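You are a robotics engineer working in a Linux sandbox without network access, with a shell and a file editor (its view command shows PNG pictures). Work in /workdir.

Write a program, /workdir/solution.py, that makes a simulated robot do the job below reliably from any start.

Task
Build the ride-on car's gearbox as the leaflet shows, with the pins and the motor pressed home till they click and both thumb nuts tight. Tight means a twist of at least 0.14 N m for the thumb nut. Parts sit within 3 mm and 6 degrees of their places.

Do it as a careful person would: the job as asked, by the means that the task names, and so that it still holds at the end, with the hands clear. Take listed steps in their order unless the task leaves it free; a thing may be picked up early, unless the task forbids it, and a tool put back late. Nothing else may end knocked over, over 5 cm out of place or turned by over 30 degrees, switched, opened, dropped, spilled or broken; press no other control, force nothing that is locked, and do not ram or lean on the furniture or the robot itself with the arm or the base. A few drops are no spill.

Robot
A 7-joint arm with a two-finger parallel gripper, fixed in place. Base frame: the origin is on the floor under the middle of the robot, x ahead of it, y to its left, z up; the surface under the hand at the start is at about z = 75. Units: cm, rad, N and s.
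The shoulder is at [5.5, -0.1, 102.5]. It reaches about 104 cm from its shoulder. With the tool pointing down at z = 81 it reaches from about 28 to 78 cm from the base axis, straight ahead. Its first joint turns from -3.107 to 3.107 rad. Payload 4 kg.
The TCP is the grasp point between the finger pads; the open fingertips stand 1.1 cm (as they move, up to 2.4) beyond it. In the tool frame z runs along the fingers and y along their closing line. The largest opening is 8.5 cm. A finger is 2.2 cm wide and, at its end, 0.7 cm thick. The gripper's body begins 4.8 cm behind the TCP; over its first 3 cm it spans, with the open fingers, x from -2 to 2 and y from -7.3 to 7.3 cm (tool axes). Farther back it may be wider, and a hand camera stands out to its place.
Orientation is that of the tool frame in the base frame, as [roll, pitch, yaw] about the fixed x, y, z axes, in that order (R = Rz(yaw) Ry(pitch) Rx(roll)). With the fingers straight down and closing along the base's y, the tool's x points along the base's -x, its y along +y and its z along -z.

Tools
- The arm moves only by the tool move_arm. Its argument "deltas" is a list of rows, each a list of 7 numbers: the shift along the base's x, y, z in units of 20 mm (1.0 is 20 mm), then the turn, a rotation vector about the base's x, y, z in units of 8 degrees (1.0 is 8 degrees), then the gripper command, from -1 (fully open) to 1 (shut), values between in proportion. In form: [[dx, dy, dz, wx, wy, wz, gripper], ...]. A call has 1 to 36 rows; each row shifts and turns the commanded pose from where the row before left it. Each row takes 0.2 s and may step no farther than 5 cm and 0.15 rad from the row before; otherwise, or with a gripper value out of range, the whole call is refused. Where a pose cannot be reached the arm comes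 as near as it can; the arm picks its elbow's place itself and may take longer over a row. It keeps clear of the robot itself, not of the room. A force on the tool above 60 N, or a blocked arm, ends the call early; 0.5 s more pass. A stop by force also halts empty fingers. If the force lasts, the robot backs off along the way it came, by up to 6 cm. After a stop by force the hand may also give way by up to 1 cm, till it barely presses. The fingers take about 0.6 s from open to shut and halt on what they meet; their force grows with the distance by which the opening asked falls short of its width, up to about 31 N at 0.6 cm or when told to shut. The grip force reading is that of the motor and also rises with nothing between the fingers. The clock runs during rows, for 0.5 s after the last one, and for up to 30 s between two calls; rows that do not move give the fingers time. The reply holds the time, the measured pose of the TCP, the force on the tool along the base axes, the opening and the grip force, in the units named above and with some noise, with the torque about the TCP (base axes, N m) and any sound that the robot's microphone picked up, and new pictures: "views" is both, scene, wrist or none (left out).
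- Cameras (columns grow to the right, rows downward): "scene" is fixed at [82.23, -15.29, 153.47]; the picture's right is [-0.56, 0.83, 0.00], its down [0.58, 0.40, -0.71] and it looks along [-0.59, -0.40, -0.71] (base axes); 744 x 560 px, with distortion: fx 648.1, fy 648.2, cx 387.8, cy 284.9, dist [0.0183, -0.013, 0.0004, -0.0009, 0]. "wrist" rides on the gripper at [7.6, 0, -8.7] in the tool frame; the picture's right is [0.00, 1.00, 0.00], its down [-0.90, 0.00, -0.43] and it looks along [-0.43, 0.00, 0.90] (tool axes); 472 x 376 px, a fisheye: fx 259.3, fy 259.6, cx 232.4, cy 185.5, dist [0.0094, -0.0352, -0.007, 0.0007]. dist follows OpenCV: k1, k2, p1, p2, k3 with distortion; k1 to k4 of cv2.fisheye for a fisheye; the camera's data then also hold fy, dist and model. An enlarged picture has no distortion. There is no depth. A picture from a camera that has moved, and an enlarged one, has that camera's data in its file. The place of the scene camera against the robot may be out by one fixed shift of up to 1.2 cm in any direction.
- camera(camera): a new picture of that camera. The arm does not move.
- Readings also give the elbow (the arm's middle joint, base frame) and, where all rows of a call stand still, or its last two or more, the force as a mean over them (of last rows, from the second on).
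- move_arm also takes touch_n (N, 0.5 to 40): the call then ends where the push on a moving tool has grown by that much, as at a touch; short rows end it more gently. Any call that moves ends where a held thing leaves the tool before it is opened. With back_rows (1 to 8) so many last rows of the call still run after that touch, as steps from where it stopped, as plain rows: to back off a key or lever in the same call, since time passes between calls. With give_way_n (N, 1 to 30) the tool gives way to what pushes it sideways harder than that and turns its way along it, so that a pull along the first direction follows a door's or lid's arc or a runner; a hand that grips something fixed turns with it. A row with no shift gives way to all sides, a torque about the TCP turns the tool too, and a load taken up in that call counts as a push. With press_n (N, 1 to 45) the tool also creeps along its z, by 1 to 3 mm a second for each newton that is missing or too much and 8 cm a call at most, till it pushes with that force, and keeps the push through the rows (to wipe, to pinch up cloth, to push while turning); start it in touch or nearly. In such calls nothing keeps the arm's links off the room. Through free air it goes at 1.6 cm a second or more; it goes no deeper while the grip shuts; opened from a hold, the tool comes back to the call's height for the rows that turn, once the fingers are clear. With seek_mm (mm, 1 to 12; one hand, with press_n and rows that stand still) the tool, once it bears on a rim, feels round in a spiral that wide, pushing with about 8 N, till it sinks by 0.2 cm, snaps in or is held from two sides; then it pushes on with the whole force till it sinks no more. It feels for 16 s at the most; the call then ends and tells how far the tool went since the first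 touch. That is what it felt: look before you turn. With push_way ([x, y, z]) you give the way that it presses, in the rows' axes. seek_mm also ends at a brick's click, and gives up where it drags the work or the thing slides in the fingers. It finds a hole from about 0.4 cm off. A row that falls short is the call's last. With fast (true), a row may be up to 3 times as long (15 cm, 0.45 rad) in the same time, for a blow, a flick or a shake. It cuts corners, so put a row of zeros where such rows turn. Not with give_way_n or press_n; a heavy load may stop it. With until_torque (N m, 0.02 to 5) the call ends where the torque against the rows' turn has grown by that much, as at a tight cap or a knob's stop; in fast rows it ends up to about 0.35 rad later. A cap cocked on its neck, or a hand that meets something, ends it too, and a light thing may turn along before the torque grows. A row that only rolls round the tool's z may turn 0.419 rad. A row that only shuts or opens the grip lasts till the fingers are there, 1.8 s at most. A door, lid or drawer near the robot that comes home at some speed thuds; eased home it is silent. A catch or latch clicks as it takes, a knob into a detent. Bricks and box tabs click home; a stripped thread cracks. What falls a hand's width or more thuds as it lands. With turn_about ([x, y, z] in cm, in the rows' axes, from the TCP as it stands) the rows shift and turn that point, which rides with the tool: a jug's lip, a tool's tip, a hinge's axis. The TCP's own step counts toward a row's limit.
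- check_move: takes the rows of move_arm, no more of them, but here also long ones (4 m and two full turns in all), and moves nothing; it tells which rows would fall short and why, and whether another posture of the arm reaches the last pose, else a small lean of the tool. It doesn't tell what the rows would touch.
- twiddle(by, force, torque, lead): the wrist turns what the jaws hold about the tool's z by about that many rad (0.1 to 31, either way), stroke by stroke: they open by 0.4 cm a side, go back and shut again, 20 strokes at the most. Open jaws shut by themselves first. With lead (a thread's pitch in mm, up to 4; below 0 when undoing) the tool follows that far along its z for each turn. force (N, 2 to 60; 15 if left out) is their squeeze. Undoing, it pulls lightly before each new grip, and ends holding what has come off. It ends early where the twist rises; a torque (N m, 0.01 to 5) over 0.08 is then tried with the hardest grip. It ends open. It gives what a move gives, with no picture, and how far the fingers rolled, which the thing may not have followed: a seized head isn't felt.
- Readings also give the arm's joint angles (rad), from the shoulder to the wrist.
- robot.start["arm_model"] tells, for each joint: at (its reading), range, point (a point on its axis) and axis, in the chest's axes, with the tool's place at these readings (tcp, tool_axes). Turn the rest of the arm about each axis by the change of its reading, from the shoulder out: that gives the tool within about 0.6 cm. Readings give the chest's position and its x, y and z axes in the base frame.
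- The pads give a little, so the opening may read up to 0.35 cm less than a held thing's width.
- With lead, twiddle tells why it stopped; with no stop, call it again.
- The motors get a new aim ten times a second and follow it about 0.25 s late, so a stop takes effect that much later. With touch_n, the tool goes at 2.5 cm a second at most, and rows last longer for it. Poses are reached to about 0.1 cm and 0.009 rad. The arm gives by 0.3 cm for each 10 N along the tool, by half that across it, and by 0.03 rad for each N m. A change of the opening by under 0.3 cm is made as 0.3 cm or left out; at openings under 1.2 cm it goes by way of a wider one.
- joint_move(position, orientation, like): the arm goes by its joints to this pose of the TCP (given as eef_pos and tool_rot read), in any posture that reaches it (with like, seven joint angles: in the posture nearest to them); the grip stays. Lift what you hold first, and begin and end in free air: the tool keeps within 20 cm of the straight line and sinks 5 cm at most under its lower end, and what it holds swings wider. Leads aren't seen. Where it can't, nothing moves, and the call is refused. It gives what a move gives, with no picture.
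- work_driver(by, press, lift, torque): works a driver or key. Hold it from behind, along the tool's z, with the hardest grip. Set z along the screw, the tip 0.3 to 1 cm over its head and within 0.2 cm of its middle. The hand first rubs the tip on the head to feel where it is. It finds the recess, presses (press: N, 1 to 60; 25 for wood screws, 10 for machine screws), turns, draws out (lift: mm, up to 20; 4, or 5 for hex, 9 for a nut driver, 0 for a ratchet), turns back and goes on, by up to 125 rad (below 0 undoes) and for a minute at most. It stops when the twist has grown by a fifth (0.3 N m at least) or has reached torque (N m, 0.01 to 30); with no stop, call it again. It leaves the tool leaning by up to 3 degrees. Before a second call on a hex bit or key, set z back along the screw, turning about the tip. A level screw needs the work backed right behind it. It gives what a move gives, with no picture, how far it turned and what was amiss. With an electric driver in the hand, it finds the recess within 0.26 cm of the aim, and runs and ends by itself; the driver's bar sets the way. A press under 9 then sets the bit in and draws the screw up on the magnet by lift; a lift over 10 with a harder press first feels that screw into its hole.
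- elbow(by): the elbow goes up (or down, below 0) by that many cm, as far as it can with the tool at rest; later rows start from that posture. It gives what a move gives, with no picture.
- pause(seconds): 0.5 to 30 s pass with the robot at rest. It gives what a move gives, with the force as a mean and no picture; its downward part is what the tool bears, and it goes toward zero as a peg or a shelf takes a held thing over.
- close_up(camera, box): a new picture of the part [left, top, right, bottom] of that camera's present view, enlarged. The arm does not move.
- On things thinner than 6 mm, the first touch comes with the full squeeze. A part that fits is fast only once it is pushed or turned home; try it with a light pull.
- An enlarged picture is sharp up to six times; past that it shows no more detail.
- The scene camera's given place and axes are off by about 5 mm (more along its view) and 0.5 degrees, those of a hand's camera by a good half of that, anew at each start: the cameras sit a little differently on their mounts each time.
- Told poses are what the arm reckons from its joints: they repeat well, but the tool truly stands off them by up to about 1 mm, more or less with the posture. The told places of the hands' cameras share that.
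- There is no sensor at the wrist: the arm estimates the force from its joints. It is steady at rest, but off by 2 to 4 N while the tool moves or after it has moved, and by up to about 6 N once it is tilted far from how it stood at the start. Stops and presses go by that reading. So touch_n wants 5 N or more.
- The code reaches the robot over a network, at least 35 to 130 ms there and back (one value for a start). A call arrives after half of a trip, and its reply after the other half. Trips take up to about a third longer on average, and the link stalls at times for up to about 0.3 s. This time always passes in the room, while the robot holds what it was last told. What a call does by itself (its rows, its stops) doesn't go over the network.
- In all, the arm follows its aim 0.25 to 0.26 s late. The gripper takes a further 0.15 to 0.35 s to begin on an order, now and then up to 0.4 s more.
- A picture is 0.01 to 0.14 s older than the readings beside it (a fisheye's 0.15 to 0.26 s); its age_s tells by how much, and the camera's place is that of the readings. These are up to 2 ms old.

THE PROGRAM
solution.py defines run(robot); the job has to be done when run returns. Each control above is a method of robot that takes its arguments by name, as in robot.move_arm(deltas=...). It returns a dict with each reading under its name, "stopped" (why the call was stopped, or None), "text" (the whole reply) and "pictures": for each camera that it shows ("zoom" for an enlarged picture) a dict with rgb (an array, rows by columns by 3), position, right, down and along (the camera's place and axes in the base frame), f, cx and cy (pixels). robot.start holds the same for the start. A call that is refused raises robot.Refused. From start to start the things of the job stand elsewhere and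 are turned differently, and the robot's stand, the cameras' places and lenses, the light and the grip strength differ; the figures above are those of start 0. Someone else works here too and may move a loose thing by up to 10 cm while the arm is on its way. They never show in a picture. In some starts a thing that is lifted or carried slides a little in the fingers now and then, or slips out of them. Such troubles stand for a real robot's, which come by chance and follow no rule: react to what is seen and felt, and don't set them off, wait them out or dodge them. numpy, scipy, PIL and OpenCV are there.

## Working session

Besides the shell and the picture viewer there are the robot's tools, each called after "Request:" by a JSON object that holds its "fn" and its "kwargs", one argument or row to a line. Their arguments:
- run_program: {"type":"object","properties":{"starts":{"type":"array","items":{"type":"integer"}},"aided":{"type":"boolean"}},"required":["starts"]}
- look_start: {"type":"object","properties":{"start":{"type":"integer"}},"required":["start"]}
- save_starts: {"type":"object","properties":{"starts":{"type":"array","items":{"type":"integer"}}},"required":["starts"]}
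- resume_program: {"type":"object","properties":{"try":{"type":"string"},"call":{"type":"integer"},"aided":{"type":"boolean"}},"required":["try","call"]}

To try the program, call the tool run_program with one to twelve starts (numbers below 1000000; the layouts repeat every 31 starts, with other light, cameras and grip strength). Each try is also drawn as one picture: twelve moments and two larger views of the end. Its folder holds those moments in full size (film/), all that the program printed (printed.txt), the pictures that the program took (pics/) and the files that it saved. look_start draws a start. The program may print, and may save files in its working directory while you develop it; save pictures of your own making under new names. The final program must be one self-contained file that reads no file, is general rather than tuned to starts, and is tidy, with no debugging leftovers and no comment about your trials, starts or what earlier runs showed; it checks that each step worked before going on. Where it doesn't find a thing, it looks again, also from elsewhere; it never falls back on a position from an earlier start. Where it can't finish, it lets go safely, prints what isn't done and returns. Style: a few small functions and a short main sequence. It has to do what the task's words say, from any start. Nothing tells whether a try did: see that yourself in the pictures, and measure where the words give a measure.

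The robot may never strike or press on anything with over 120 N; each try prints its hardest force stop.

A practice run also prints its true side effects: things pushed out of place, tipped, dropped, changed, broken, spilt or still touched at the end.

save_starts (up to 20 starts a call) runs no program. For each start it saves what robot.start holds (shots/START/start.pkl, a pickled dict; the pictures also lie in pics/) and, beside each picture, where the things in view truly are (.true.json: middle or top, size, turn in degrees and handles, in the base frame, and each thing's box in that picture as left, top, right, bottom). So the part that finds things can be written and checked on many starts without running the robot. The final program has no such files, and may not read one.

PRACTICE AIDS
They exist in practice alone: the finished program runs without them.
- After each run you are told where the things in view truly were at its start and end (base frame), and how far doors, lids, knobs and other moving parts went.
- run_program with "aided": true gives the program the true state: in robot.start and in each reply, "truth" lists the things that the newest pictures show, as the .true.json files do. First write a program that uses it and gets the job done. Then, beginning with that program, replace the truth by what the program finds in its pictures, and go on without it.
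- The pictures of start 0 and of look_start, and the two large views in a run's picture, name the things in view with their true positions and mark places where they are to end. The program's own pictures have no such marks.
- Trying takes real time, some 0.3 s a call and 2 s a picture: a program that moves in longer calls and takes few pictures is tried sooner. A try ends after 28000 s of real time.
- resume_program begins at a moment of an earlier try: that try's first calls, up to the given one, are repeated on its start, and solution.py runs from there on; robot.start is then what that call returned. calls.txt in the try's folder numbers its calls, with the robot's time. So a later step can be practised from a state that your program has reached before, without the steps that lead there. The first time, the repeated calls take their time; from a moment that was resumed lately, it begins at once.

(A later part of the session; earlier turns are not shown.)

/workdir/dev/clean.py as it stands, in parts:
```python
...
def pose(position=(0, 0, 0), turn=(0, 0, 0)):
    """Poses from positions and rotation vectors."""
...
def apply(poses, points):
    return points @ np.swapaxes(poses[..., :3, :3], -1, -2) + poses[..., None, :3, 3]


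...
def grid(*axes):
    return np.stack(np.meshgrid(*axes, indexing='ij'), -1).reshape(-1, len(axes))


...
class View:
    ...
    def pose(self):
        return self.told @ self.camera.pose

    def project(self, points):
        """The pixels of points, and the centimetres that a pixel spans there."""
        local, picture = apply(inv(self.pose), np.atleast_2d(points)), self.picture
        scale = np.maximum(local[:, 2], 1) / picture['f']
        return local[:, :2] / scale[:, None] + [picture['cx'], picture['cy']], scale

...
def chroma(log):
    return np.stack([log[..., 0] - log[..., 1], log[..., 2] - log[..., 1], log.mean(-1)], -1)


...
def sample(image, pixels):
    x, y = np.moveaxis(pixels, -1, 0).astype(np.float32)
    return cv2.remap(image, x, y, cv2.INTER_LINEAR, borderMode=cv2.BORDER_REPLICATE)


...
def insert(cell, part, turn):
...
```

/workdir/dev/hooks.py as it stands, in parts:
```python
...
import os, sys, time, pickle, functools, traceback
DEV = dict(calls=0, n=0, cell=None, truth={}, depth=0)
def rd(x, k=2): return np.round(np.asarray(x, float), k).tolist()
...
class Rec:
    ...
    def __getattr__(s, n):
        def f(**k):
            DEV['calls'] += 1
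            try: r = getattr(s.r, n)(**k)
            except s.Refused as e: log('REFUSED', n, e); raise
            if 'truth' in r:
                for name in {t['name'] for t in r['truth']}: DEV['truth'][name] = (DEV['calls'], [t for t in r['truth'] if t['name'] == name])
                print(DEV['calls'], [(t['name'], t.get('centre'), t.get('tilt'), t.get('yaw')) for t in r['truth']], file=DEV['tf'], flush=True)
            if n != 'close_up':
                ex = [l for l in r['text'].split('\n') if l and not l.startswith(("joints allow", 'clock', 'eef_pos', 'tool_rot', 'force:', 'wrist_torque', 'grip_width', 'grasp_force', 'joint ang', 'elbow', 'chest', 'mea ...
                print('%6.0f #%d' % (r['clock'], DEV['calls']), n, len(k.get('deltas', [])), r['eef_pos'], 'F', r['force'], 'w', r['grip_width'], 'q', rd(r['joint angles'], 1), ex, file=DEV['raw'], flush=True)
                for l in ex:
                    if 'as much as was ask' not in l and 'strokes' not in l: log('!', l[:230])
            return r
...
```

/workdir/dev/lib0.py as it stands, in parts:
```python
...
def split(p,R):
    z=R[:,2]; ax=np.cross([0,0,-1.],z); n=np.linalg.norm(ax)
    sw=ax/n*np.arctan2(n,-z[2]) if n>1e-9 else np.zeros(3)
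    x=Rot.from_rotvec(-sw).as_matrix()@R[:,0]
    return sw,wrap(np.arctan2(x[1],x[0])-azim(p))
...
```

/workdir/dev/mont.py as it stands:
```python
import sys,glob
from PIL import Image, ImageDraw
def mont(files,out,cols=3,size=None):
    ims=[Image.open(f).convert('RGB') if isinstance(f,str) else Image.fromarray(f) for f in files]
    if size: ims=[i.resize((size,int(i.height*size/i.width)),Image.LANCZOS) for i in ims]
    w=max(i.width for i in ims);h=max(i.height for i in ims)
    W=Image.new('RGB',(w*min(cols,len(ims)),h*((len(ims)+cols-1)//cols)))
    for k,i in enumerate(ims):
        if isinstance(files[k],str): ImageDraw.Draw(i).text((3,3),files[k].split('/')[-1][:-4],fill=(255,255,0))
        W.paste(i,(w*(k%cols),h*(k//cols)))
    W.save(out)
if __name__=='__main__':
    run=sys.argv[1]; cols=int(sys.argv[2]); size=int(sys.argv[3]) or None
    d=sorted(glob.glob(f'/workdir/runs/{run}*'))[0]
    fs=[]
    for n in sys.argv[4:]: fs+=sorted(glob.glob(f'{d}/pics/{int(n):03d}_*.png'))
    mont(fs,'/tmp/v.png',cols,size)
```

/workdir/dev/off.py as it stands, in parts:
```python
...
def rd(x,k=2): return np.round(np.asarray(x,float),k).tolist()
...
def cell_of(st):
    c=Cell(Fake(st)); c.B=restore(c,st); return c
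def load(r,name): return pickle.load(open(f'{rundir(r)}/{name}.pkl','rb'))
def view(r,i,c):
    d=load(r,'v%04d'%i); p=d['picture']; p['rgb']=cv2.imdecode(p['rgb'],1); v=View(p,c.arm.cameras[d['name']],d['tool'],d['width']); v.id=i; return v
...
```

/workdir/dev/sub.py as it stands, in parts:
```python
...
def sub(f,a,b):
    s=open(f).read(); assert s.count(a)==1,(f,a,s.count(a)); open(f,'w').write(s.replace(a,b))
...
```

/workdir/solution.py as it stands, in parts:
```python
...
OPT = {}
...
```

```bash
cd /workdir; sed -n 330,625p dev/src/4_job.py; cat dev/b_find.py; cat dev/off.py
```

```text
    arm.grip(0)
    if abs(arm.width - grasp.width) > .3:
        raise Setback('the fingers missed it')
    slip = (inv(arm.tool) @ target)[:3, 3] * [1, 0, 1]
    part.pose, part.held, arm.load = pose(slip) @ inv(grasp.tool), True, part
    arm.glide(raised(arm.aim, 3))


def release(arm, rise):
    """Opens the fingers a little and draws the hand back."""
    arm.glide(raised(arm.aim, arm.lag), hold=0)
    if arm.load:
        arm.let_go()
    arm.grip(arm.width + .8)
    arm.glide(arm.aim @ pose(-rise * Z))


def free_spot(cell, part):
    """A place on the board with room round it, at an easy reach."""
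    spots = apply(cell.board.pose, grid(np.arange(-27, 28, 1.5), np.arange(-7, 10, 1.5), [.5]))
    room = np.min([body.distance(spots) for body in cell.obstacles(part, cell.board)], 0)
    reach = norm((spots - SHOULDER)[:, :2], axis=1)
    return spots[np.argmax(np.minimum(room, part.shape.radius + 4) - .1 * abs(reach - 55))] - .5 * Z


def set_down(cell, part):
    """Puts a held part on a free spot, as nearly upright as the hand can lean."""
    arm, spot = cell.arm, free_spot(cell, part)
    upright = np.arctan2(-part.pose[0, 2], -part.pose[2, 2])
    heading, lean = grid(circle(24), np.clip(upright, -1.1, 1.1) * np.linspace(.6, 1, 11)).T
    turns = about(Z, heading) @ DOWN @ about(Y, lean)
    places = spot - point(turns @ part.pose, part.shape.centre)
    places[:, 2] = spot[2] - apply(turns @ part.pose, part.shape.hull)[..., 2].min(1)
    tools, hand = pose(places) @ turns, hand_shape(round(min(arm.width + .8, 8.5), 1)).skin
    gaps = np.minimum(clearance(np.r_[hand, arm.outline()], tools, cell.obstacles(cell.board)),
                      clearance(hand[hand[:, 2] < -1.5], tools, [cell.board]) - .3)
    cost = strain(raised(tools, [[0], [6]])).max(0) + crowding(gaps) + 6 * tilt(tools @ part.pose)
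    if not np.isfinite(cost.min()):
        raise Setback('there is no room to set it down')
    cell.go(raised(tools[cost.argmin()], 1.5))
    arm.glide(raised(arm.aim, -1.7), step=.25, touch_n=5)
    release(arm, 4)


def seating_pose(cell, part, turn, depth, offset=(0, 0)):
    """The tool pose that has a held part at some depth in its seat."""
    place = cell.case.pose @ turn
    place[:3, 3] = mouth_of(part) + [*offset, -depth]
    return place @ inv(part.pose)


def sight_seat(cell, part, turn):
    """Carries a held part to where the wrist camera sees its seat past it, and measures the seat."""
    arm, mouth = cell.arm, mouth_of(part)
    tool = seating_pose(cell, part, turn, mouth[2] - SAFE_Z)
    marks = mouth + (.4 + part.shape.radius / 3) * about(Z, circle(8))[:, :3, 0]
    hand = hand_shape(round(arm.width, 1))
    for back, way in grid([0, 2, 3.5, 5, 7, 10, 13], np.radians([180, 90, -90])):
        heading = heading_of(tool[:3, 0]) + way
        station = pose(back * np.array([np.cos(heading), np.sin(heading), 0])) @ tool
        seen = visible(marks, point(station, LENS), [(hand, station), (part.shape, station @ part.pose)])
        if seen.all() and np.isfinite(strain(station)):
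            break
    cell.go(station)
    views = arm.zoom('wrist', mouth, part.shape.radius + 1.5)
    fit(views, {part.seat.base: spread_of(part.seat.base)}, cell.world)
    measure_hold(cell, part, arm.zoom('wrist', point(part.where(arm.tool), part.shape.centre), part.shape.radius + 1.2))
    return views


def measure_hold(cell, part, views):
    """Measures how a part sits in the fingers; it may have slid between the pads."""
    tool, others = cell.arm.tool, cell.obstacles()
    fit(views, {part: np.multiply(IN_HAND, (.01, 1, .01, 1, .01, 1))}, cell.world, reaches=(.15, .1))
    slides = np.arange(-.7, 1.5, .07)
    places = raised(part.where(tool), -slides)
    patches = [Patch(view, part.shape, point(places[15], part.shape.centre), 1, others) for view in views]
    scores = [np.mean([patch.score(place) for patch in patches]) for place in places]
    part.pose = inv(tool) @ places[np.argmax(scores - .4 * np.minimum(abs(slides), .3))]
    fit(views, {part: IN_HAND}, cell.world, reaches=(.15, .1, .07, .05, .05))


def scene_view(cell, target, half):
    """The scene camera's picture round a point at the case, unless the arm hides the case."""
    views, camera = cell.arm.zoom('scene', target, half), cell.arm.cameras['scene']
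    before = camera.pose
    fit(views, {cell.case: STILL, camera: SCENE_SHIFT}, cell.world)
    if views and agreement(views, cell.case, cell.world) > .1:
        return views
    camera.pose = before
    return []


def spread_of(base):
    return STANDING if base.shape is PIN else FIXED


def measure_gap(cell, part, seat_views):
    """Measures a held part against its seat just below it, with both cameras."""
    arm, base = cell.arm, part.seat.base
    centre, size = point(part.where(arm.tool), part.shape.centre), part.shape.radius + 1.2
    views = arm.zoom('wrist', centre, size) + scene_view(cell, centre - Z, size + 1.5)
    measure_hold(cell, part, views)
    fit(seat_views + views, {part: IN_HAND, cell.case: FIXED, base: spread_of(base),
                             arm.cameras['scene']: SCENE_SHIFT}, cell.world)


def dragging(cell, part):
    """Whether the case has come up with a part that was drawn back from its seat."""
    case, mouth = cell.case, mouth_of(part)
    views, resting = cell.arm.zoom('wrist', mouth, 7) + cell.arm.zoom('scene', mouth, 7), case.pose
    fit(views, {case: (.2, .2, .3, .05, .05, .02)}, cell.world, reaches=(.5, .4, .25, .15, .1))
    rise, case.pose = point(case.pose @ inv(resting), mouth)[2] - mouth[2], resting
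    return rise > .25


def push(arm, distance, force):
    """Lowers the tool in steps till it has gone that far, bears that force or something clicks."""
    floor = arm.tool[2, 3] - distance
    while arm.tool[2, 3] > floor and arm.bearing < force and not arm.clicked:
        step = np.clip(min(arm.tool[2, 3] - floor, (force - arm.bearing) * GIVE) + .03, .1, .6)
        arm.follow(raised(arm.aim, -step * np.array([.4, .8, 1])), hold=0)


def lower(arm, part, depth, force):
    """Pushes a held part toward a depth in its seat, and tells how deep it got."""
    push(arm, depth - depth_of(part, arm.tool), force)
    return depth_of(part, arm.tool)


def enter(cell, part, turn):
    """Brings a held part into the mouth of its seat, measuring anew after each miss."""
    arm, seat = cell.arm, part.seat
    seat_views = sight_seat(cell, part, turn)
    for offset in MISSES:
        cell.go(seating_pose(cell, part, turn, -seat.hover))
        measure_gap(cell, part, seat_views)
        arm.settle(seating_pose(cell, part, turn, -seat.hover, offset), part.pose[:3, 3])
        if lower(arm, part, seat.bite, seat.force) >= seat.bite or arm.clicked:
            return
        arm.glide(raised(arm.aim, arm.lag + .55), step=.3)
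        if dragging(cell, part):
            arm.glide(raised(arm.aim, -.55), step=.3)
            return
    raise Setback('it does not go in')


def slide_home(arm, part, depth):
    """Lowers a held part to a depth, turning it to and fro where teeth stand on teeth."""
    arm.glide(raised(arm.aim, min(0, depth_of(part, arm.aim) - depth + 1)), step=.3, touch_n=6)
    for sweep in (.35, -.7, .7, -.7, .9, -1.1) * (part.shape.symmetric and part.shape is not NUT) + (0,):
        if lower(arm, part, depth + .05, 6) > depth - .15 or not sweep:
            return
        arm.glide(raised(arm.aim, arm.lag - .15), hold=0)
        axis = pose(part.where(arm.aim)[:3, 3])
        arm.follow(axis @ about(Z, np.linspace(0, sweep, int(abs(sweep) / .06))) @ inv(axis) @ arm.aim)


def check(cell, part):
    """Measures a part that was just let go, from where the hand is."""
    arm, base, size = cell.arm, part.seat.base, part.shape.radius + 1.5
    views = arm.zoom('wrist', part.centre, size) + scene_view(cell, part.centre, size + 1.5)
    fit(views, {part: (.15, .15, .3, .02, .02, .02), cell.case: FIXED, base: spread_of(base),
                arm.cameras['scene']: SCENE_SHIFT}, cell.world)
    if agreement(views[:1], part, cell.world) < FOUND * .6 or not engaged(part):
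        raise Setback('it does not stand in its seat')


def insert(cell, part, turn):
    arm, seat = cell.arm, part.seat
    enter(cell, part, turn)
    if part.shape is not PIN:
        slide_home(arm, part, seat.travel - (.55 if part.shape is NUT else .15 if part.shape is MOTOR else 0))
    if part.shape in (PIN, MOTOR):
        lower(arm, part, seat.travel + .3, 18)
    release(arm, 4.5)
    part.pose[2, 3] = max(part.pose[2, 3], mouth_of(part)[2] - seat.travel)
    check(cell, part)


def stand_over(cell, part, height, opening):
    """Brings the fingertips straight down over a part's axis, to some height above its foot."""
    arm = cell.arm
    tools = pose(point(part.pose, height * Z) + fingertip(opening) * Z) @ about(Z, circle(24)) @ DOWN
    gaps = clearance(hand_shape(opening).skin, tools, cell.obstacles(part))
    twists = np.array([posture(tool)[6] for tool in tools])
    target = tools[np.argmin(strain(tools) - 3 * np.minimum(gaps, 1) + abs(twists))]
    arm.opening = opening
    cell.go(raised(target, 2.5))
    arm.settle(raised(target, 1), (0, 0, 0))
    arm.glide(raised(arm.aim, -1), step=.25, touch_n=7)


def press_home(cell, part):
    """Presses a part that has not yet clicked with the shut fingertips."""
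    arm = cell.arm
    left = part.seat.travel - depth_of(part, None)
    stand_over(cell, part, part.shape.hull[:, 2].max() + .3, 0)
    push(arm, left + .9, 28)
    arm.glide(raised(arm.tool, 4))
    part.pose = raised(part.pose, -left) if arm.clicked else part.pose
    check(cell, part)
    if not arm.clicked:
        raise Setback('it has not clicked')


def tighten(cell, nut):
    """Runs a thumb nut down its stud till the twist reaches 0.2 N m."""
    arm = cell.arm
    stand_over(cell, nut, .55, 3.2)
    for _ in range(8):
        stopped = arm.call('twiddle', by=31, force=15, torque=.2, lead=.8)
        if stopped:
            break
    arm.opening = arm.width
    arm.glide(raised(arm.aim, 4))
    nut.pose[2, 3] = mouth_of(nut)[2] - nut.seat.travel
    check(cell, nut)
    if 'torque asked for' not in stopped:
        raise Setback('it is not tight')


def attempt(cell, part):
    """One go at a part; tells whether it is home."""
    if not part.held:
        find(cell, part)
        if not (at_home(part) or engaged(part) and part.shape in (PIN, NUT, MOTOR)):
            pick(cell, part)
    if part.held:
        cost, turn = best_seating(cell, part, part.pose, cell.arm.width)
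        if not np.isfinite(cost):
            set_down(cell, part)
            return False
        cell.arm.clicked = False
        insert(cell, part, turn)
    if part.shape is NUT:
        tighten(cell, part)
    elif part.shape in (PIN, MOTOR) and not cell.arm.clicked:
        press_home(cell, part)
    return at_home(part)


def clear_hand(cell, keep=False):
    """Draws the hand up, after setting down what it holds unless that is to be kept."""
    arm = cell.arm
    for _ in range(3):
        try:
            if not arm.load:
                arm.glide(raised(arm.aim, arm.lag), hold=0)
                arm.grip(arm.width + .8)
            elif not keep:
                set_down(cell, arm.load)
            cell.go(raised(arm.aim, max(0, SAFE_Z + 6 - arm.aim[2, 3])))
            return
        except Setback as setback:
            print(f'clearing the hand: {setback}')


def install(cell, part):
    cell.arm.clicked = False
    for cell.misses in range(10):
        try:
            if attempt(cell, part):
                return
        except Setback as setback:
            print(f'{part.name}: {setback}')
        clear_hand(cell, keep=part.shape is PIN or cell.misses % 2 == 0)
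    raise Setback(f'the {part.name} is not in place')


def prepare(cell):
    find_case(cell)
    views = overview(cell)
    measure_bench(cell, views)
    for pin, hole in zip(cell.pins, RACK):
        pin.pose = cell.board.pose @ pose((*hole, 0))
    for part in cell.parts[len(cell.pins):]:
        part.pose = survey(cell, views, part)[0]
    for part in cell.parts:
        if part.pose is None or part.shape is MOTOR:
            find(cell, part)


def run(robot):
    cell = Cell(robot)
    try:
        prepare(cell)
        while cell.to_do:
            install(cell, cell.to_do[0])
            cell.to_do.pop(0)
    except (Setback, robot.Refused) as setback:
        print(f'Stopped: {setback}. Not done:', ', '.join(part.name for part in cell.to_do))
    clear_hand(cell)
"bench: close searches of runs (inspect + tiles) against truth.  b_find.py RUN [regex on 'run name tag'] [-v]"
from off import *
import ast,re,collections
from multiprocessing import Pool
def cases(run):
  for d in sorted(glob.glob(f'/workdir/runs/{run}_start*'),key=lambda d:int(d.split('start')[1])):
    r=os.path.basename(d); T={}; seen=collections.Counter()
    for l in open(d+'/truth.txt'):
        n,x=l.split(' ',1); T[int(n)]=ast.literal_eval(x)
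    for fn in sorted(glob.glob(d+'/f*.pkl'),key=lambda f:int(os.path.basename(f)[1:-4])):
        f=pickle.load(open(fn,'rb'))
        if f['kind']!='search' or f['body'] in('case','leaflet') or f['before']['bodies'][f['body']][1]: continue
        tile=f['reach']==6.5
        if not(tile or len(f['views'])==3): continue
        k=f['body']; key=''.join(x for x in k if not x.isdigit()).strip(); c=cell_of(f['before']); b=c.B[k]
        spot=point(f['guesses'],b.shape.centre).mean(0)
        cand=[t for i in f['views'] for t in T.get(i,[]) if t[0].endswith(key) and t[1]]
        cand=[t for t in cand if not any(o is not b and o.shape is b.shape and o.pose is not None and norm(o.centre-t[1])<1 for o in c.parts)]
        t=min(cand,key=lambda t:norm((t[1]-spot)[:2])) if cand else None
        dist=abs((t[1]-spot)[:2]).max() if t else 99
        if dist<f['reach']+.3: tag='pos'
        elif dist>f['reach']+2*b.shape.radius: tag='neg'; t=None
        else: continue
        kind=(key,tag,tile,None if t is None else tuple(np.round(t[1],0))); seen[kind]+=1
        if seen[kind]>(1 if t else 6): continue
        yield r,os.path.basename(fn)[:-4],k,tag,tile,spot,t
def one(a):
    r,fn,k,tag,tile,spot,t=a; f=load(r,fn); c=cell_of(f['before']); b=c.B[k]; vs=[view(r,i,c) for i in f['views']]; t0=time.time()
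    s=examine(c,b,vs,spot,[6.5,2] if tile else [2]); d=doubt(c,b)
    e=(norm(b.centre-t[1]),abs((np.degrees(tilt(b.pose))-t[2]+90)%180-90) if b.shape is PIN else abs(np.degrees(tilt(b.pose))-t[2])) if t else (0,0)
    if '-p' in sys.argv: pickle.dump([draw(v,[b],c.world) for v in vs],open(f'/tmp/bf_{r[9:]}_{fn}.pkl','wb'))
    return r,fn,k,tag,tile,t,s,d,e,time.time()-t0,rd(point(inv(c.case.pose),b.centre),1),np.degrees(tilt(b.pose))
if __name__=='__main__':
    cf=f'/tmp/bf_cases_{sys.argv[1]}.pkl'
    if not os.path.exists(cf): pickle.dump(list(cases(sys.argv[1])),open(cf,'wb'))
    C=[a for a in pickle.load(open(cf,'rb')) if re.search(sys.argv[2],f"{a[0][4:]} {a[1]} {a[2]} {a[3]} t{a[6][2] if a[6] else ''}")]
    R=Pool(2).map(one,C,1); S=collections.defaultdict(list)
    for r,fn,k,tag,tile,t,s,d,e,dt,loc,tl in R:
        bad=tag=='pos' and (e[0]>.3 or e[1]>5 or s-d<PLAIN) or tag=='neg' and s-d>FOUND
        if bad or '-v' in sys.argv: print('BAD' if bad else 'ok ',r[4:],fn,k,tag,'tile'*tile,'t%s'%t[2] if t else '','s%.2f d%.2f e%.2f %.0fdeg'%(s,d,*e),loc,'t%.0f'%tl)
        S[k.split()[0] if 'gear' not in k else 'gear',tag].append((s-d,bad,dt))
    for k,v in sorted(S.items()): v=np.array(v); print(k,len(v),'bad',int(v[:,1].sum()),'score min %.2f med %.2f max %.2f'%(v[:,0].min(),np.median(v[:,0]),v[:,0].max()),'%.1fs'%v[:,2].mean())
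"offline helpers"
import sys,glob,pickle,os,time,numpy as np,cv2
os.system('cat /workdir/dev/src/*.py > /workdir/dev/clean.py')
sys.path[:0]=['/workdir/dev','/workdir']
from clean import *
import clean
from mont import mont
_h=open('/workdir/dev/hooks.py').read(); exec(_h[_h.index('def state'):_h.index('def save')])
def rd(x,k=2): return np.round(np.asarray(x,float),k).tolist()
def rundir(r): return sorted(glob.glob(f'/workdir/runs/{r}'+('' if 'start' in r else '*')))[0]
class Fake:
    def __init__(s,st): s.start={**st['reply'],'pictures':st['lenses']}
def cell_of(st):
    c=Cell(Fake(st)); c.B=restore(c,st); return c
def load(r,name): return pickle.load(open(f'{rundir(r)}/{name}.pkl','rb'))
def view(r,i,c):
    d=load(r,'v%04d'%i); p=d['picture']; p['rgb']=cv2.imdecode(p['rgb'],1); v=View(p,c.arm.cameras[d['name']],d['tool'],d['width']); v.id=i; return v
def draw(v,bodies,world,crop=None):
    im=v.picture['rgb'].copy()
    for b,col in zip(bodies,[(255,0,255),(0,255,255),(255,255,0)]*9):
        if b.pose is None: continue
        T=b.where(v.tool); l,n=v.edges(b.shape,T,[w for w in world if w is not b])
        for p in v.project(apply(T,l))[0] if len(l) else []: cv2.circle(im,tuple(np.round(p*16).astype(int)),11,col,-1,cv2.LINE_AA,4)
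    if crop:
        (u,),(s,)=v.project(point(bodies[0].where(v.tool),bodies[0].shape.centre)); h=int(crop/s); im=cv2.getRectSubPix(im,(2*h,2*h),tuple(map(float,u))); im=cv2.resize(im,(472,472))
    h,w=im.shape[:2]
    return im if w==472 else cv2.resize(im[:,(w-h)//2:(w+h)//2],(472,472),interpolation=cv2.INTER_AREA)
def show(r,n,when='after',crop=None):
    f=load(r,'f%03d'%n); c=cell_of(f[when]); bs=[c.B[k] for k in (f['spreads'] if f['kind']=='fit' else [f['body']]) if k in c.B]
    return [draw(view(r,i,c),bs,c.world,crop) for i in f['views']]
if __name__=='__main__':
    ims=[]; 
    for a in sys.argv[3:]:
        if 'start' in a: r=a
        else: ims+=show(r,int(a))
    mont(ims,'/tmp/v.png',int(sys.argv[1]),int(sys.argv[2]) or None)
```

```bash
cd /workdir/dev; cat > /tmp/e1.py <<'EOF'
import sys; sys.path.insert(0,'/workdir/dev')
from sub import *
sub(H,"""            DEV['calls'] += 1
""","""            DEV['calls'] += 1
            if DEV['cell'] and (DEV['cell'].arm.reply['clock'] > OPT.get('clock', 2600) or time.time() - DEV['t0'] > OPT.get('real', 4800)): raise SystemError('dev cap')
""")
sub(H,"DEV = dict(calls=0,","DEV = dict(t0=time.time(), calls=0,")
sub(J,"upright = np.arctan2(-part.pose[0, 2], -part.pose[2, 2])","upright = np.arctan2(part.pose[0, 2], -part.pose[2, 2])")
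EOF
python3 /tmp/e1.py; cat build.py; cat sub.py; cat mont.py ../mont.py 2>/dev/null; (OMP_NUM_THREADS=1 python3 b_find.py 019 'pin.*pos' -v -p) 2>&1 | tail -50
```

```text
import sys,glob
src=''.join(open(f).read() for f in sorted(glob.glob('/workdir/dev/src/*.py')))
open('/workdir/dev/clean.py','w').write(src)
opt=dict(a.split('=') for a in sys.argv[1:] if '=' in a)
if 'final' not in sys.argv: src+='\nOPT = %r\n'%opt+open('/workdir/dev/hooks.py').read()+(open('/workdir/dev/'+opt['extra']).read() if 'extra' in opt else '')
open('/workdir/solution.py','w').write(src); compile(src,'s','exec')
V='/workdir/dev/src/2_vision.py'; M='/workdir/dev/src/1_models.py'; A='/workdir/dev/src/3_arm.py'; J='/workdir/dev/src/4_job.py'; H='/workdir/dev/hooks.py'
def sub(f,a,b):
    s=open(f).read(); assert s.count(a)==1,(f,a,s.count(a)); open(f,'w').write(s.replace(a,b))
def func(f,name,new):
    "replace a top-level def/class (or an indented method if new starts with spaces)"
    import re
    s=open(f).read(); ind=re.match(' *',new).group()
    m=re.search(r'^%s(def|class) %s\b.*?(?=^ {0,%d}[^\s)]|\Z)'%(ind,name,len(ind)),s[:],re.S|re.M) 
    i=m.start(); rest=s[i:].split('\n'); n=1
    while n<len(rest) and (not rest[n].strip() or rest[n].startswith(ind+' ')): n+=1
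    while not rest[n-1].strip(): n-=1
    tail='\n'.join(rest[n:])
    s=s[:i]+(new.rstrip('\n')+'\n'+tail if new.strip() else tail.lstrip('\n')); open(f,'w').write(s)
import sys,glob
from PIL import Image, ImageDraw
def mont(files,out,cols=3,size=None):
    ims=[Image.open(f).convert('RGB') if isinstance(f,str) else Image.fromarray(f) for f in files]
    if size: ims=[i.resize((size,int(i.height*size/i.width)),Image.LANCZOS) for i in ims]
    w=max(i.width for i in ims);h=max(i.height for i in ims)
    W=Image.new('RGB',(w*min(cols,len(ims)),h*((len(ims)+cols-1)//cols)))
    for k,i in enumerate(ims):
        if isinstance(files[k],str): ImageDraw.Draw(i).text((3,3),files[k].split('/')[-1][:-4],fill=(255,255,0))
        W.paste(i,(w*(k%cols),h*(k//cols)))
    W.save(out)
if __name__=='__main__':
    run=sys.argv[1]; cols=int(sys.argv[2]); size=int(sys.argv[3]) or None
    d=sorted(glob.glob(f'/workdir/runs/{run}*'))[0]
    fs=[]
    for n in sys.argv[4:]: fs+=sorted(glob.glob(f'{d}/pics/{int(n):03d}_*.png'))
    mont(fs,'/tmp/v.png',cols,size)
ok  start0 f024 pin 1 pos  t0 s1.00 d0.07 e0.05 0deg [-16.1, -6.2, 2.6] t0
ok  start0 f040 pin 2 pos  t0 s1.11 d0.09 e0.02 0deg [-19.6, -6.3, 2.6] t0
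ok  start0 f053 pin 3 pos  t0 s1.11 d0.08 e0.05 0deg [-23.0, -6.2, 2.6] t0
BAD start0 f057 pin 3 pos  t90 s0.89 d0.12 e0.22 48deg [-11.3, -4.3, 0.3] t42
ok  start2 f023 pin 1 pos  t0 s1.19 d0.08 e0.06 0deg [-16.1, -6.2, 2.6] t0
BAD start2 f038 pin 1 pos  t3 s0.64 d0.00 e0.57 8deg [-4.9, 1.2, 3.4] t11
BAD start2 f039 pin 1 pos tile t3 s1.07 d0.00 e2.72 21deg [-6.2, 3.5, 3.2] t24
ok  start3 f026 pin 1 pos  t0 s1.08 d0.07 e0.13 0deg [-16.2, -6.1, 2.6] t0
ok  start3 f040 pin 1 pos  t16 s0.96 d0.00 e0.22 2deg [-4.6, 0.5, 3.7] t14
BAD start3 f097 pin 1 pos  t90 s1.27 d0.00 e0.55 2deg [-3.8, 1.6, 0.4] t92
ok  start5 f046 pin 1 pos  t0 s1.16 d0.08 e0.24 1deg [-16.2, -6.2, 2.6] t1
ok  start5 f059 pin 2 pos  t0 s1.14 d0.10 e0.27 1deg [-19.6, -6.3, 2.5] t1
ok  start5 f072 pin 3 pos  t0 s1.07 d0.09 e0.24 0deg [-23.0, -6.2, 2.6] t0
BAD start5 f085 pin 3 pos  t90 s0.92 d0.00 e1.91 38deg [3.5, -1.5, 2.3] t52
ok  start6 f028 pin 1 pos  t0 s1.07 d0.10 e0.04 0deg [-16.1, -6.3, 2.6] t0
BAD start6 f042 pin 1 pos  t1 s0.94 d0.00 e0.60 0deg [-4.6, 0.1, 4.3] t1
BAD start6 f055 pin 1 pos  t0 s1.06 d0.00 e0.55 0deg [-5.1, 1.6, 4.5] t0
BAD start6 f238 pin 1 pos tile t2 s0.92 d0.00 e7.34 10deg [-2.4, -2.7, 9.0] t12
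ok  start7 f026 pin 1 pos  t0 s0.92 d0.09 e0.09 0deg [-16.1, -6.2, 2.6] t0
ok  start7 f041 pin 2 pos  t0 s1.04 d0.07 e0.10 0deg [-19.6, -6.2, 2.5] t0
ok  start7 f054 pin 3 pos  t0 s1.06 d0.07 e0.09 0deg [-23.0, -6.2, 2.5] t0
ok  start7 f067 pin 4 pos  t0 s1.04 d0.07 e0.09 1deg [-26.3, -6.1, 2.5] t1
ok  start8 f026 pin 1 pos  t0 s1.05 d0.00 e0.22 0deg [-16.1, -6.2, 2.8] t0
BAD start8 f040 pin 1 pos  t8 s1.28 d0.00 e0.47 1deg [-4.8, -0.2, 3.5] t9
BAD start8 f053 pin 1 pos  t26 s1.28 d0.00 e0.71 0deg [-4.6, 1.4, 4.1] t26
ok  start8 f110 pin 2 pos  t0 s1.35 d0.08 e0.06 0deg [-19.5, -6.3, 2.4] t0
ok  start9 f025 pin 1 pos  t0 s1.22 d0.07 e0.05 0deg [-16.1, -6.2, 2.5] t0
ok  start9 f038 pin 2 pos  t0 s1.18 d0.09 e0.03 0deg [-19.5, -6.2, 2.6] t0
BAD start9 f053 pin 2 pos  t90 s0.99 d0.00 e1.61 39deg [2.3, 1.1, 2.0] t51
BAD start9 f063 pin 2 pos tile t90 s1.04 d0.08 e0.40 71deg [2.1, 1.5, 0.7] t19
ok  start11 f034 pin 1 pos  t0 s1.04 d0.10 e0.06 1deg [-16.1, -6.2, 2.6] t1
ok  start11 f051 pin 2 pos  t0 s1.18 d0.09 e0.04 0deg [-19.6, -6.1, 2.5] t0
BAD start11 f064 pin 2 pos  t90 s1.23 d0.00 e0.60 14deg [0.5, 0.9, 0.9] t76
BAD start11 f069 pin 2 pos tile t90 s1.11 d0.00 e5.91 22deg [2.6, -4.1, 1.2] t68
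ok  start13 f031 pin 1 pos  t0 s1.05 d0.05 e0.14 1deg [-16.1, -6.2, 2.7] t1
ok  start13 f045 pin 2 pos  t0 s1.23 d0.07 e0.10 0deg [-19.5, -6.2, 2.6] t0
ok  start13 f058 pin 3 pos  t0 s1.15 d0.08 e0.09 0deg [-22.9, -6.2, 2.5] t0
ok  start13 f073 pin 4 pos  t0 s1.07 d0.07 e0.09 0deg [-26.3, -6.2, 2.5] t0
ok  start15 f026 pin 1 pos  t0 s0.91 d0.06 e0.12 0deg [-16.1, -6.2, 2.5] t0
BAD start15 f040 pin 1 pos  t9 s1.08 d0.00 e0.73 2deg [-4.6, -0.2, 3.3] t11
BAD start15 f078 pin 1 pos  t7 s0.72 d0.00 e1.03 4deg [-4.6, 1.1, 5.0] t11
('pin', 'pos') 41 bad 16 score min 0.64 med 1.01 max 1.28 2.7s
```

```bash
cd /workdir/dev; python3 - <<'EOF'
import pickle,sys
sys.path.insert(0,'/workdir')
from mont import mont
ims=[]
for n in ['0_f057','3_f097','5_f085','9_f053','11_f064']:
    ims+=pickle.load(open(f'/tmp/bf_{n}.pkl','rb'))[:3]
mont(ims,'/tmp/v.png',3,400)
EOF
```

```text
(no output)
```

View /tmp/v.png

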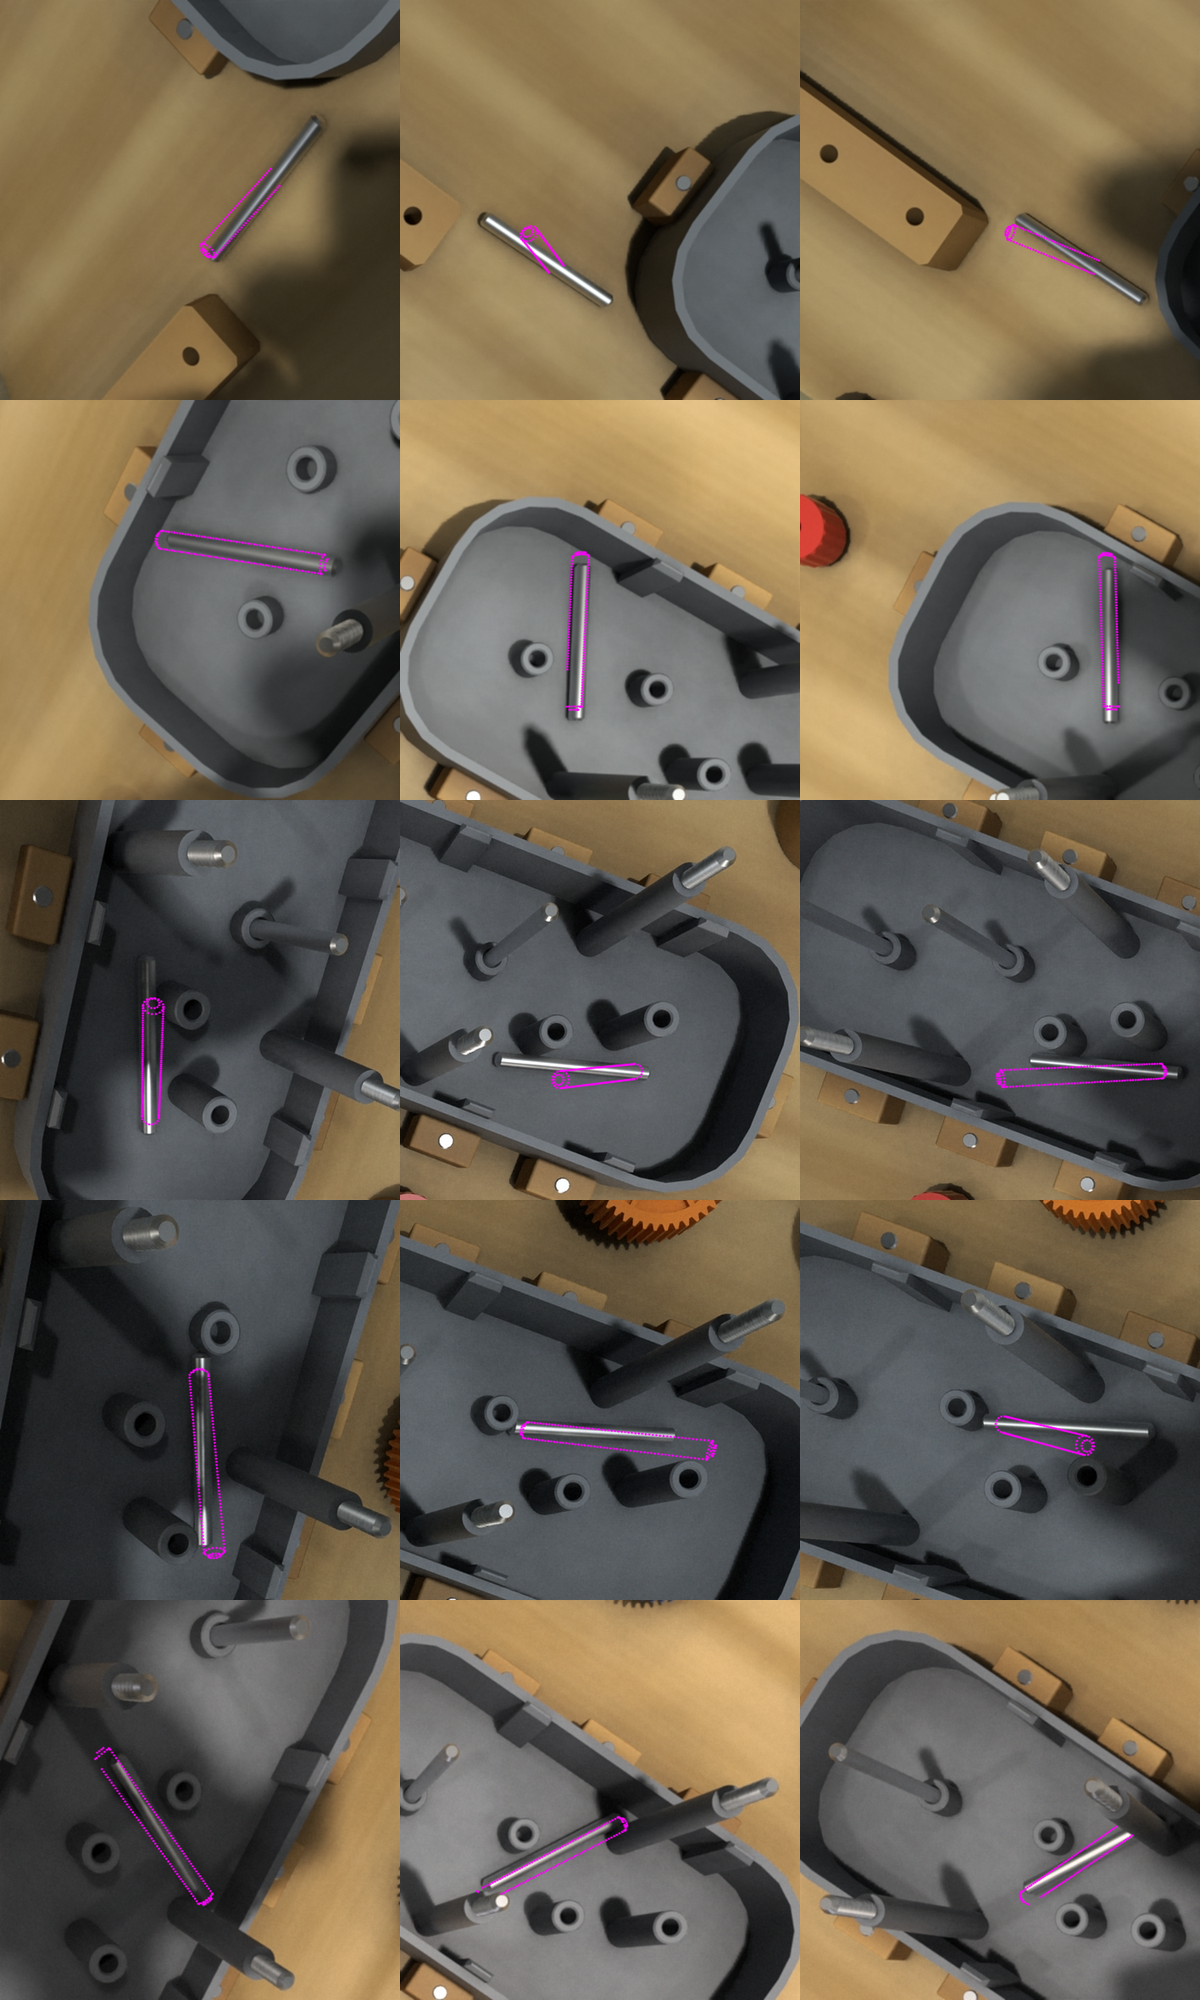

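```bash
cd /workdir/dev; cp -r src src_019; python3 - <<'EOF'
from off import *
import b_find
C=pickle.load(open('/tmp/bf_cases_019.pkl','rb'))
import collections
print(collections.Counter((a[2].split()[0],a[3],a[4]) for a in C))
# pin colour statistics on good detections
for r,fn,k,tag,tile,spot,t in C:
    if k.startswith('pin') and tag=='pos' and t[2]==0 and k in('pin 1',) and not tile:
        f=load(r,fn); c=cell_of(f['after']); b=c.B[k]
        out=[]
        for i in f['views']:
            v=view(r,i,c); P=apply(b.pose,grid([-.12,0,.12],[0],np.arange(1.8,5,.2))); px=v.project(P)[0]
            ch=chroma(sample(v.log,px[None])[0])-v.camera.wood; out.append(ch)
        ch=np.concatenate(out); print(r,fn,rd(ch.mean(0)),rd(ch.std(0)))
EOF
```

```text
Counter({('pin', 'pos', False): 37, ('pin', 'neg', False): 13, ('motor', 'pos', False): 12, ('thumb', 'pos', False): 7, ('motor', 'neg', False): 6, ('thumb', 'neg', False): 6, ('thumb', 'neg', True): 6, ('motor', 'neg', True): 6, ('pin', 'pos', True): 4, ('pin', 'neg', True): 3, ('cover', 'pos', False): 3, ('output', 'pos', False): 2, ('blue', 'pos', False): 2, ('orange', 'pos', False): 2, ('green', 'pos', False): 2, ('thumb', 'pos', True): 1, ('motor', 'pos', True): 1})
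019_start0 f024 [0.04, -0.05, -0.53] [0.06, 0.1, 0.24]
019_start2 f023 [0.05, -0.05, -0.41] [0.06, 0.1, 0.15]
019_start3 f026 [0.07, -0.08, -0.29] [0.06, 0.11, 0.1]
019_start5 f046 [0.04, -0.05, -0.42] [0.05, 0.1, 0.12]
019_start6 f028 [0.08, -0.11, -0.62] [0.02, 0.04, 0.28]
019_start6 f055 [-0.18, 0.37, -0.75] [0.02, 0.02, 0.28]
019_start7 f026 [0.06, -0.08, -0.25] [0.02, 0.04, 0.22]
019_start8 f026 [0.07, -0.09, -0.34] [0.01, 0.02, 0.11]
019_start9 f025 [0.07, -0.09, -0.3] [0.02, 0.03, 0.21]
019_start11 f034 [0.04, -0.05, -0.42] [0.06, 0.12, 0.26]
019_start13 f031 [0.04, -0.05, -0.45] [0.07, 0.12, 0.17]
019_start15 f026 [0.07, -0.1, -0.4] [0.01, 0.03, 0.26]
```

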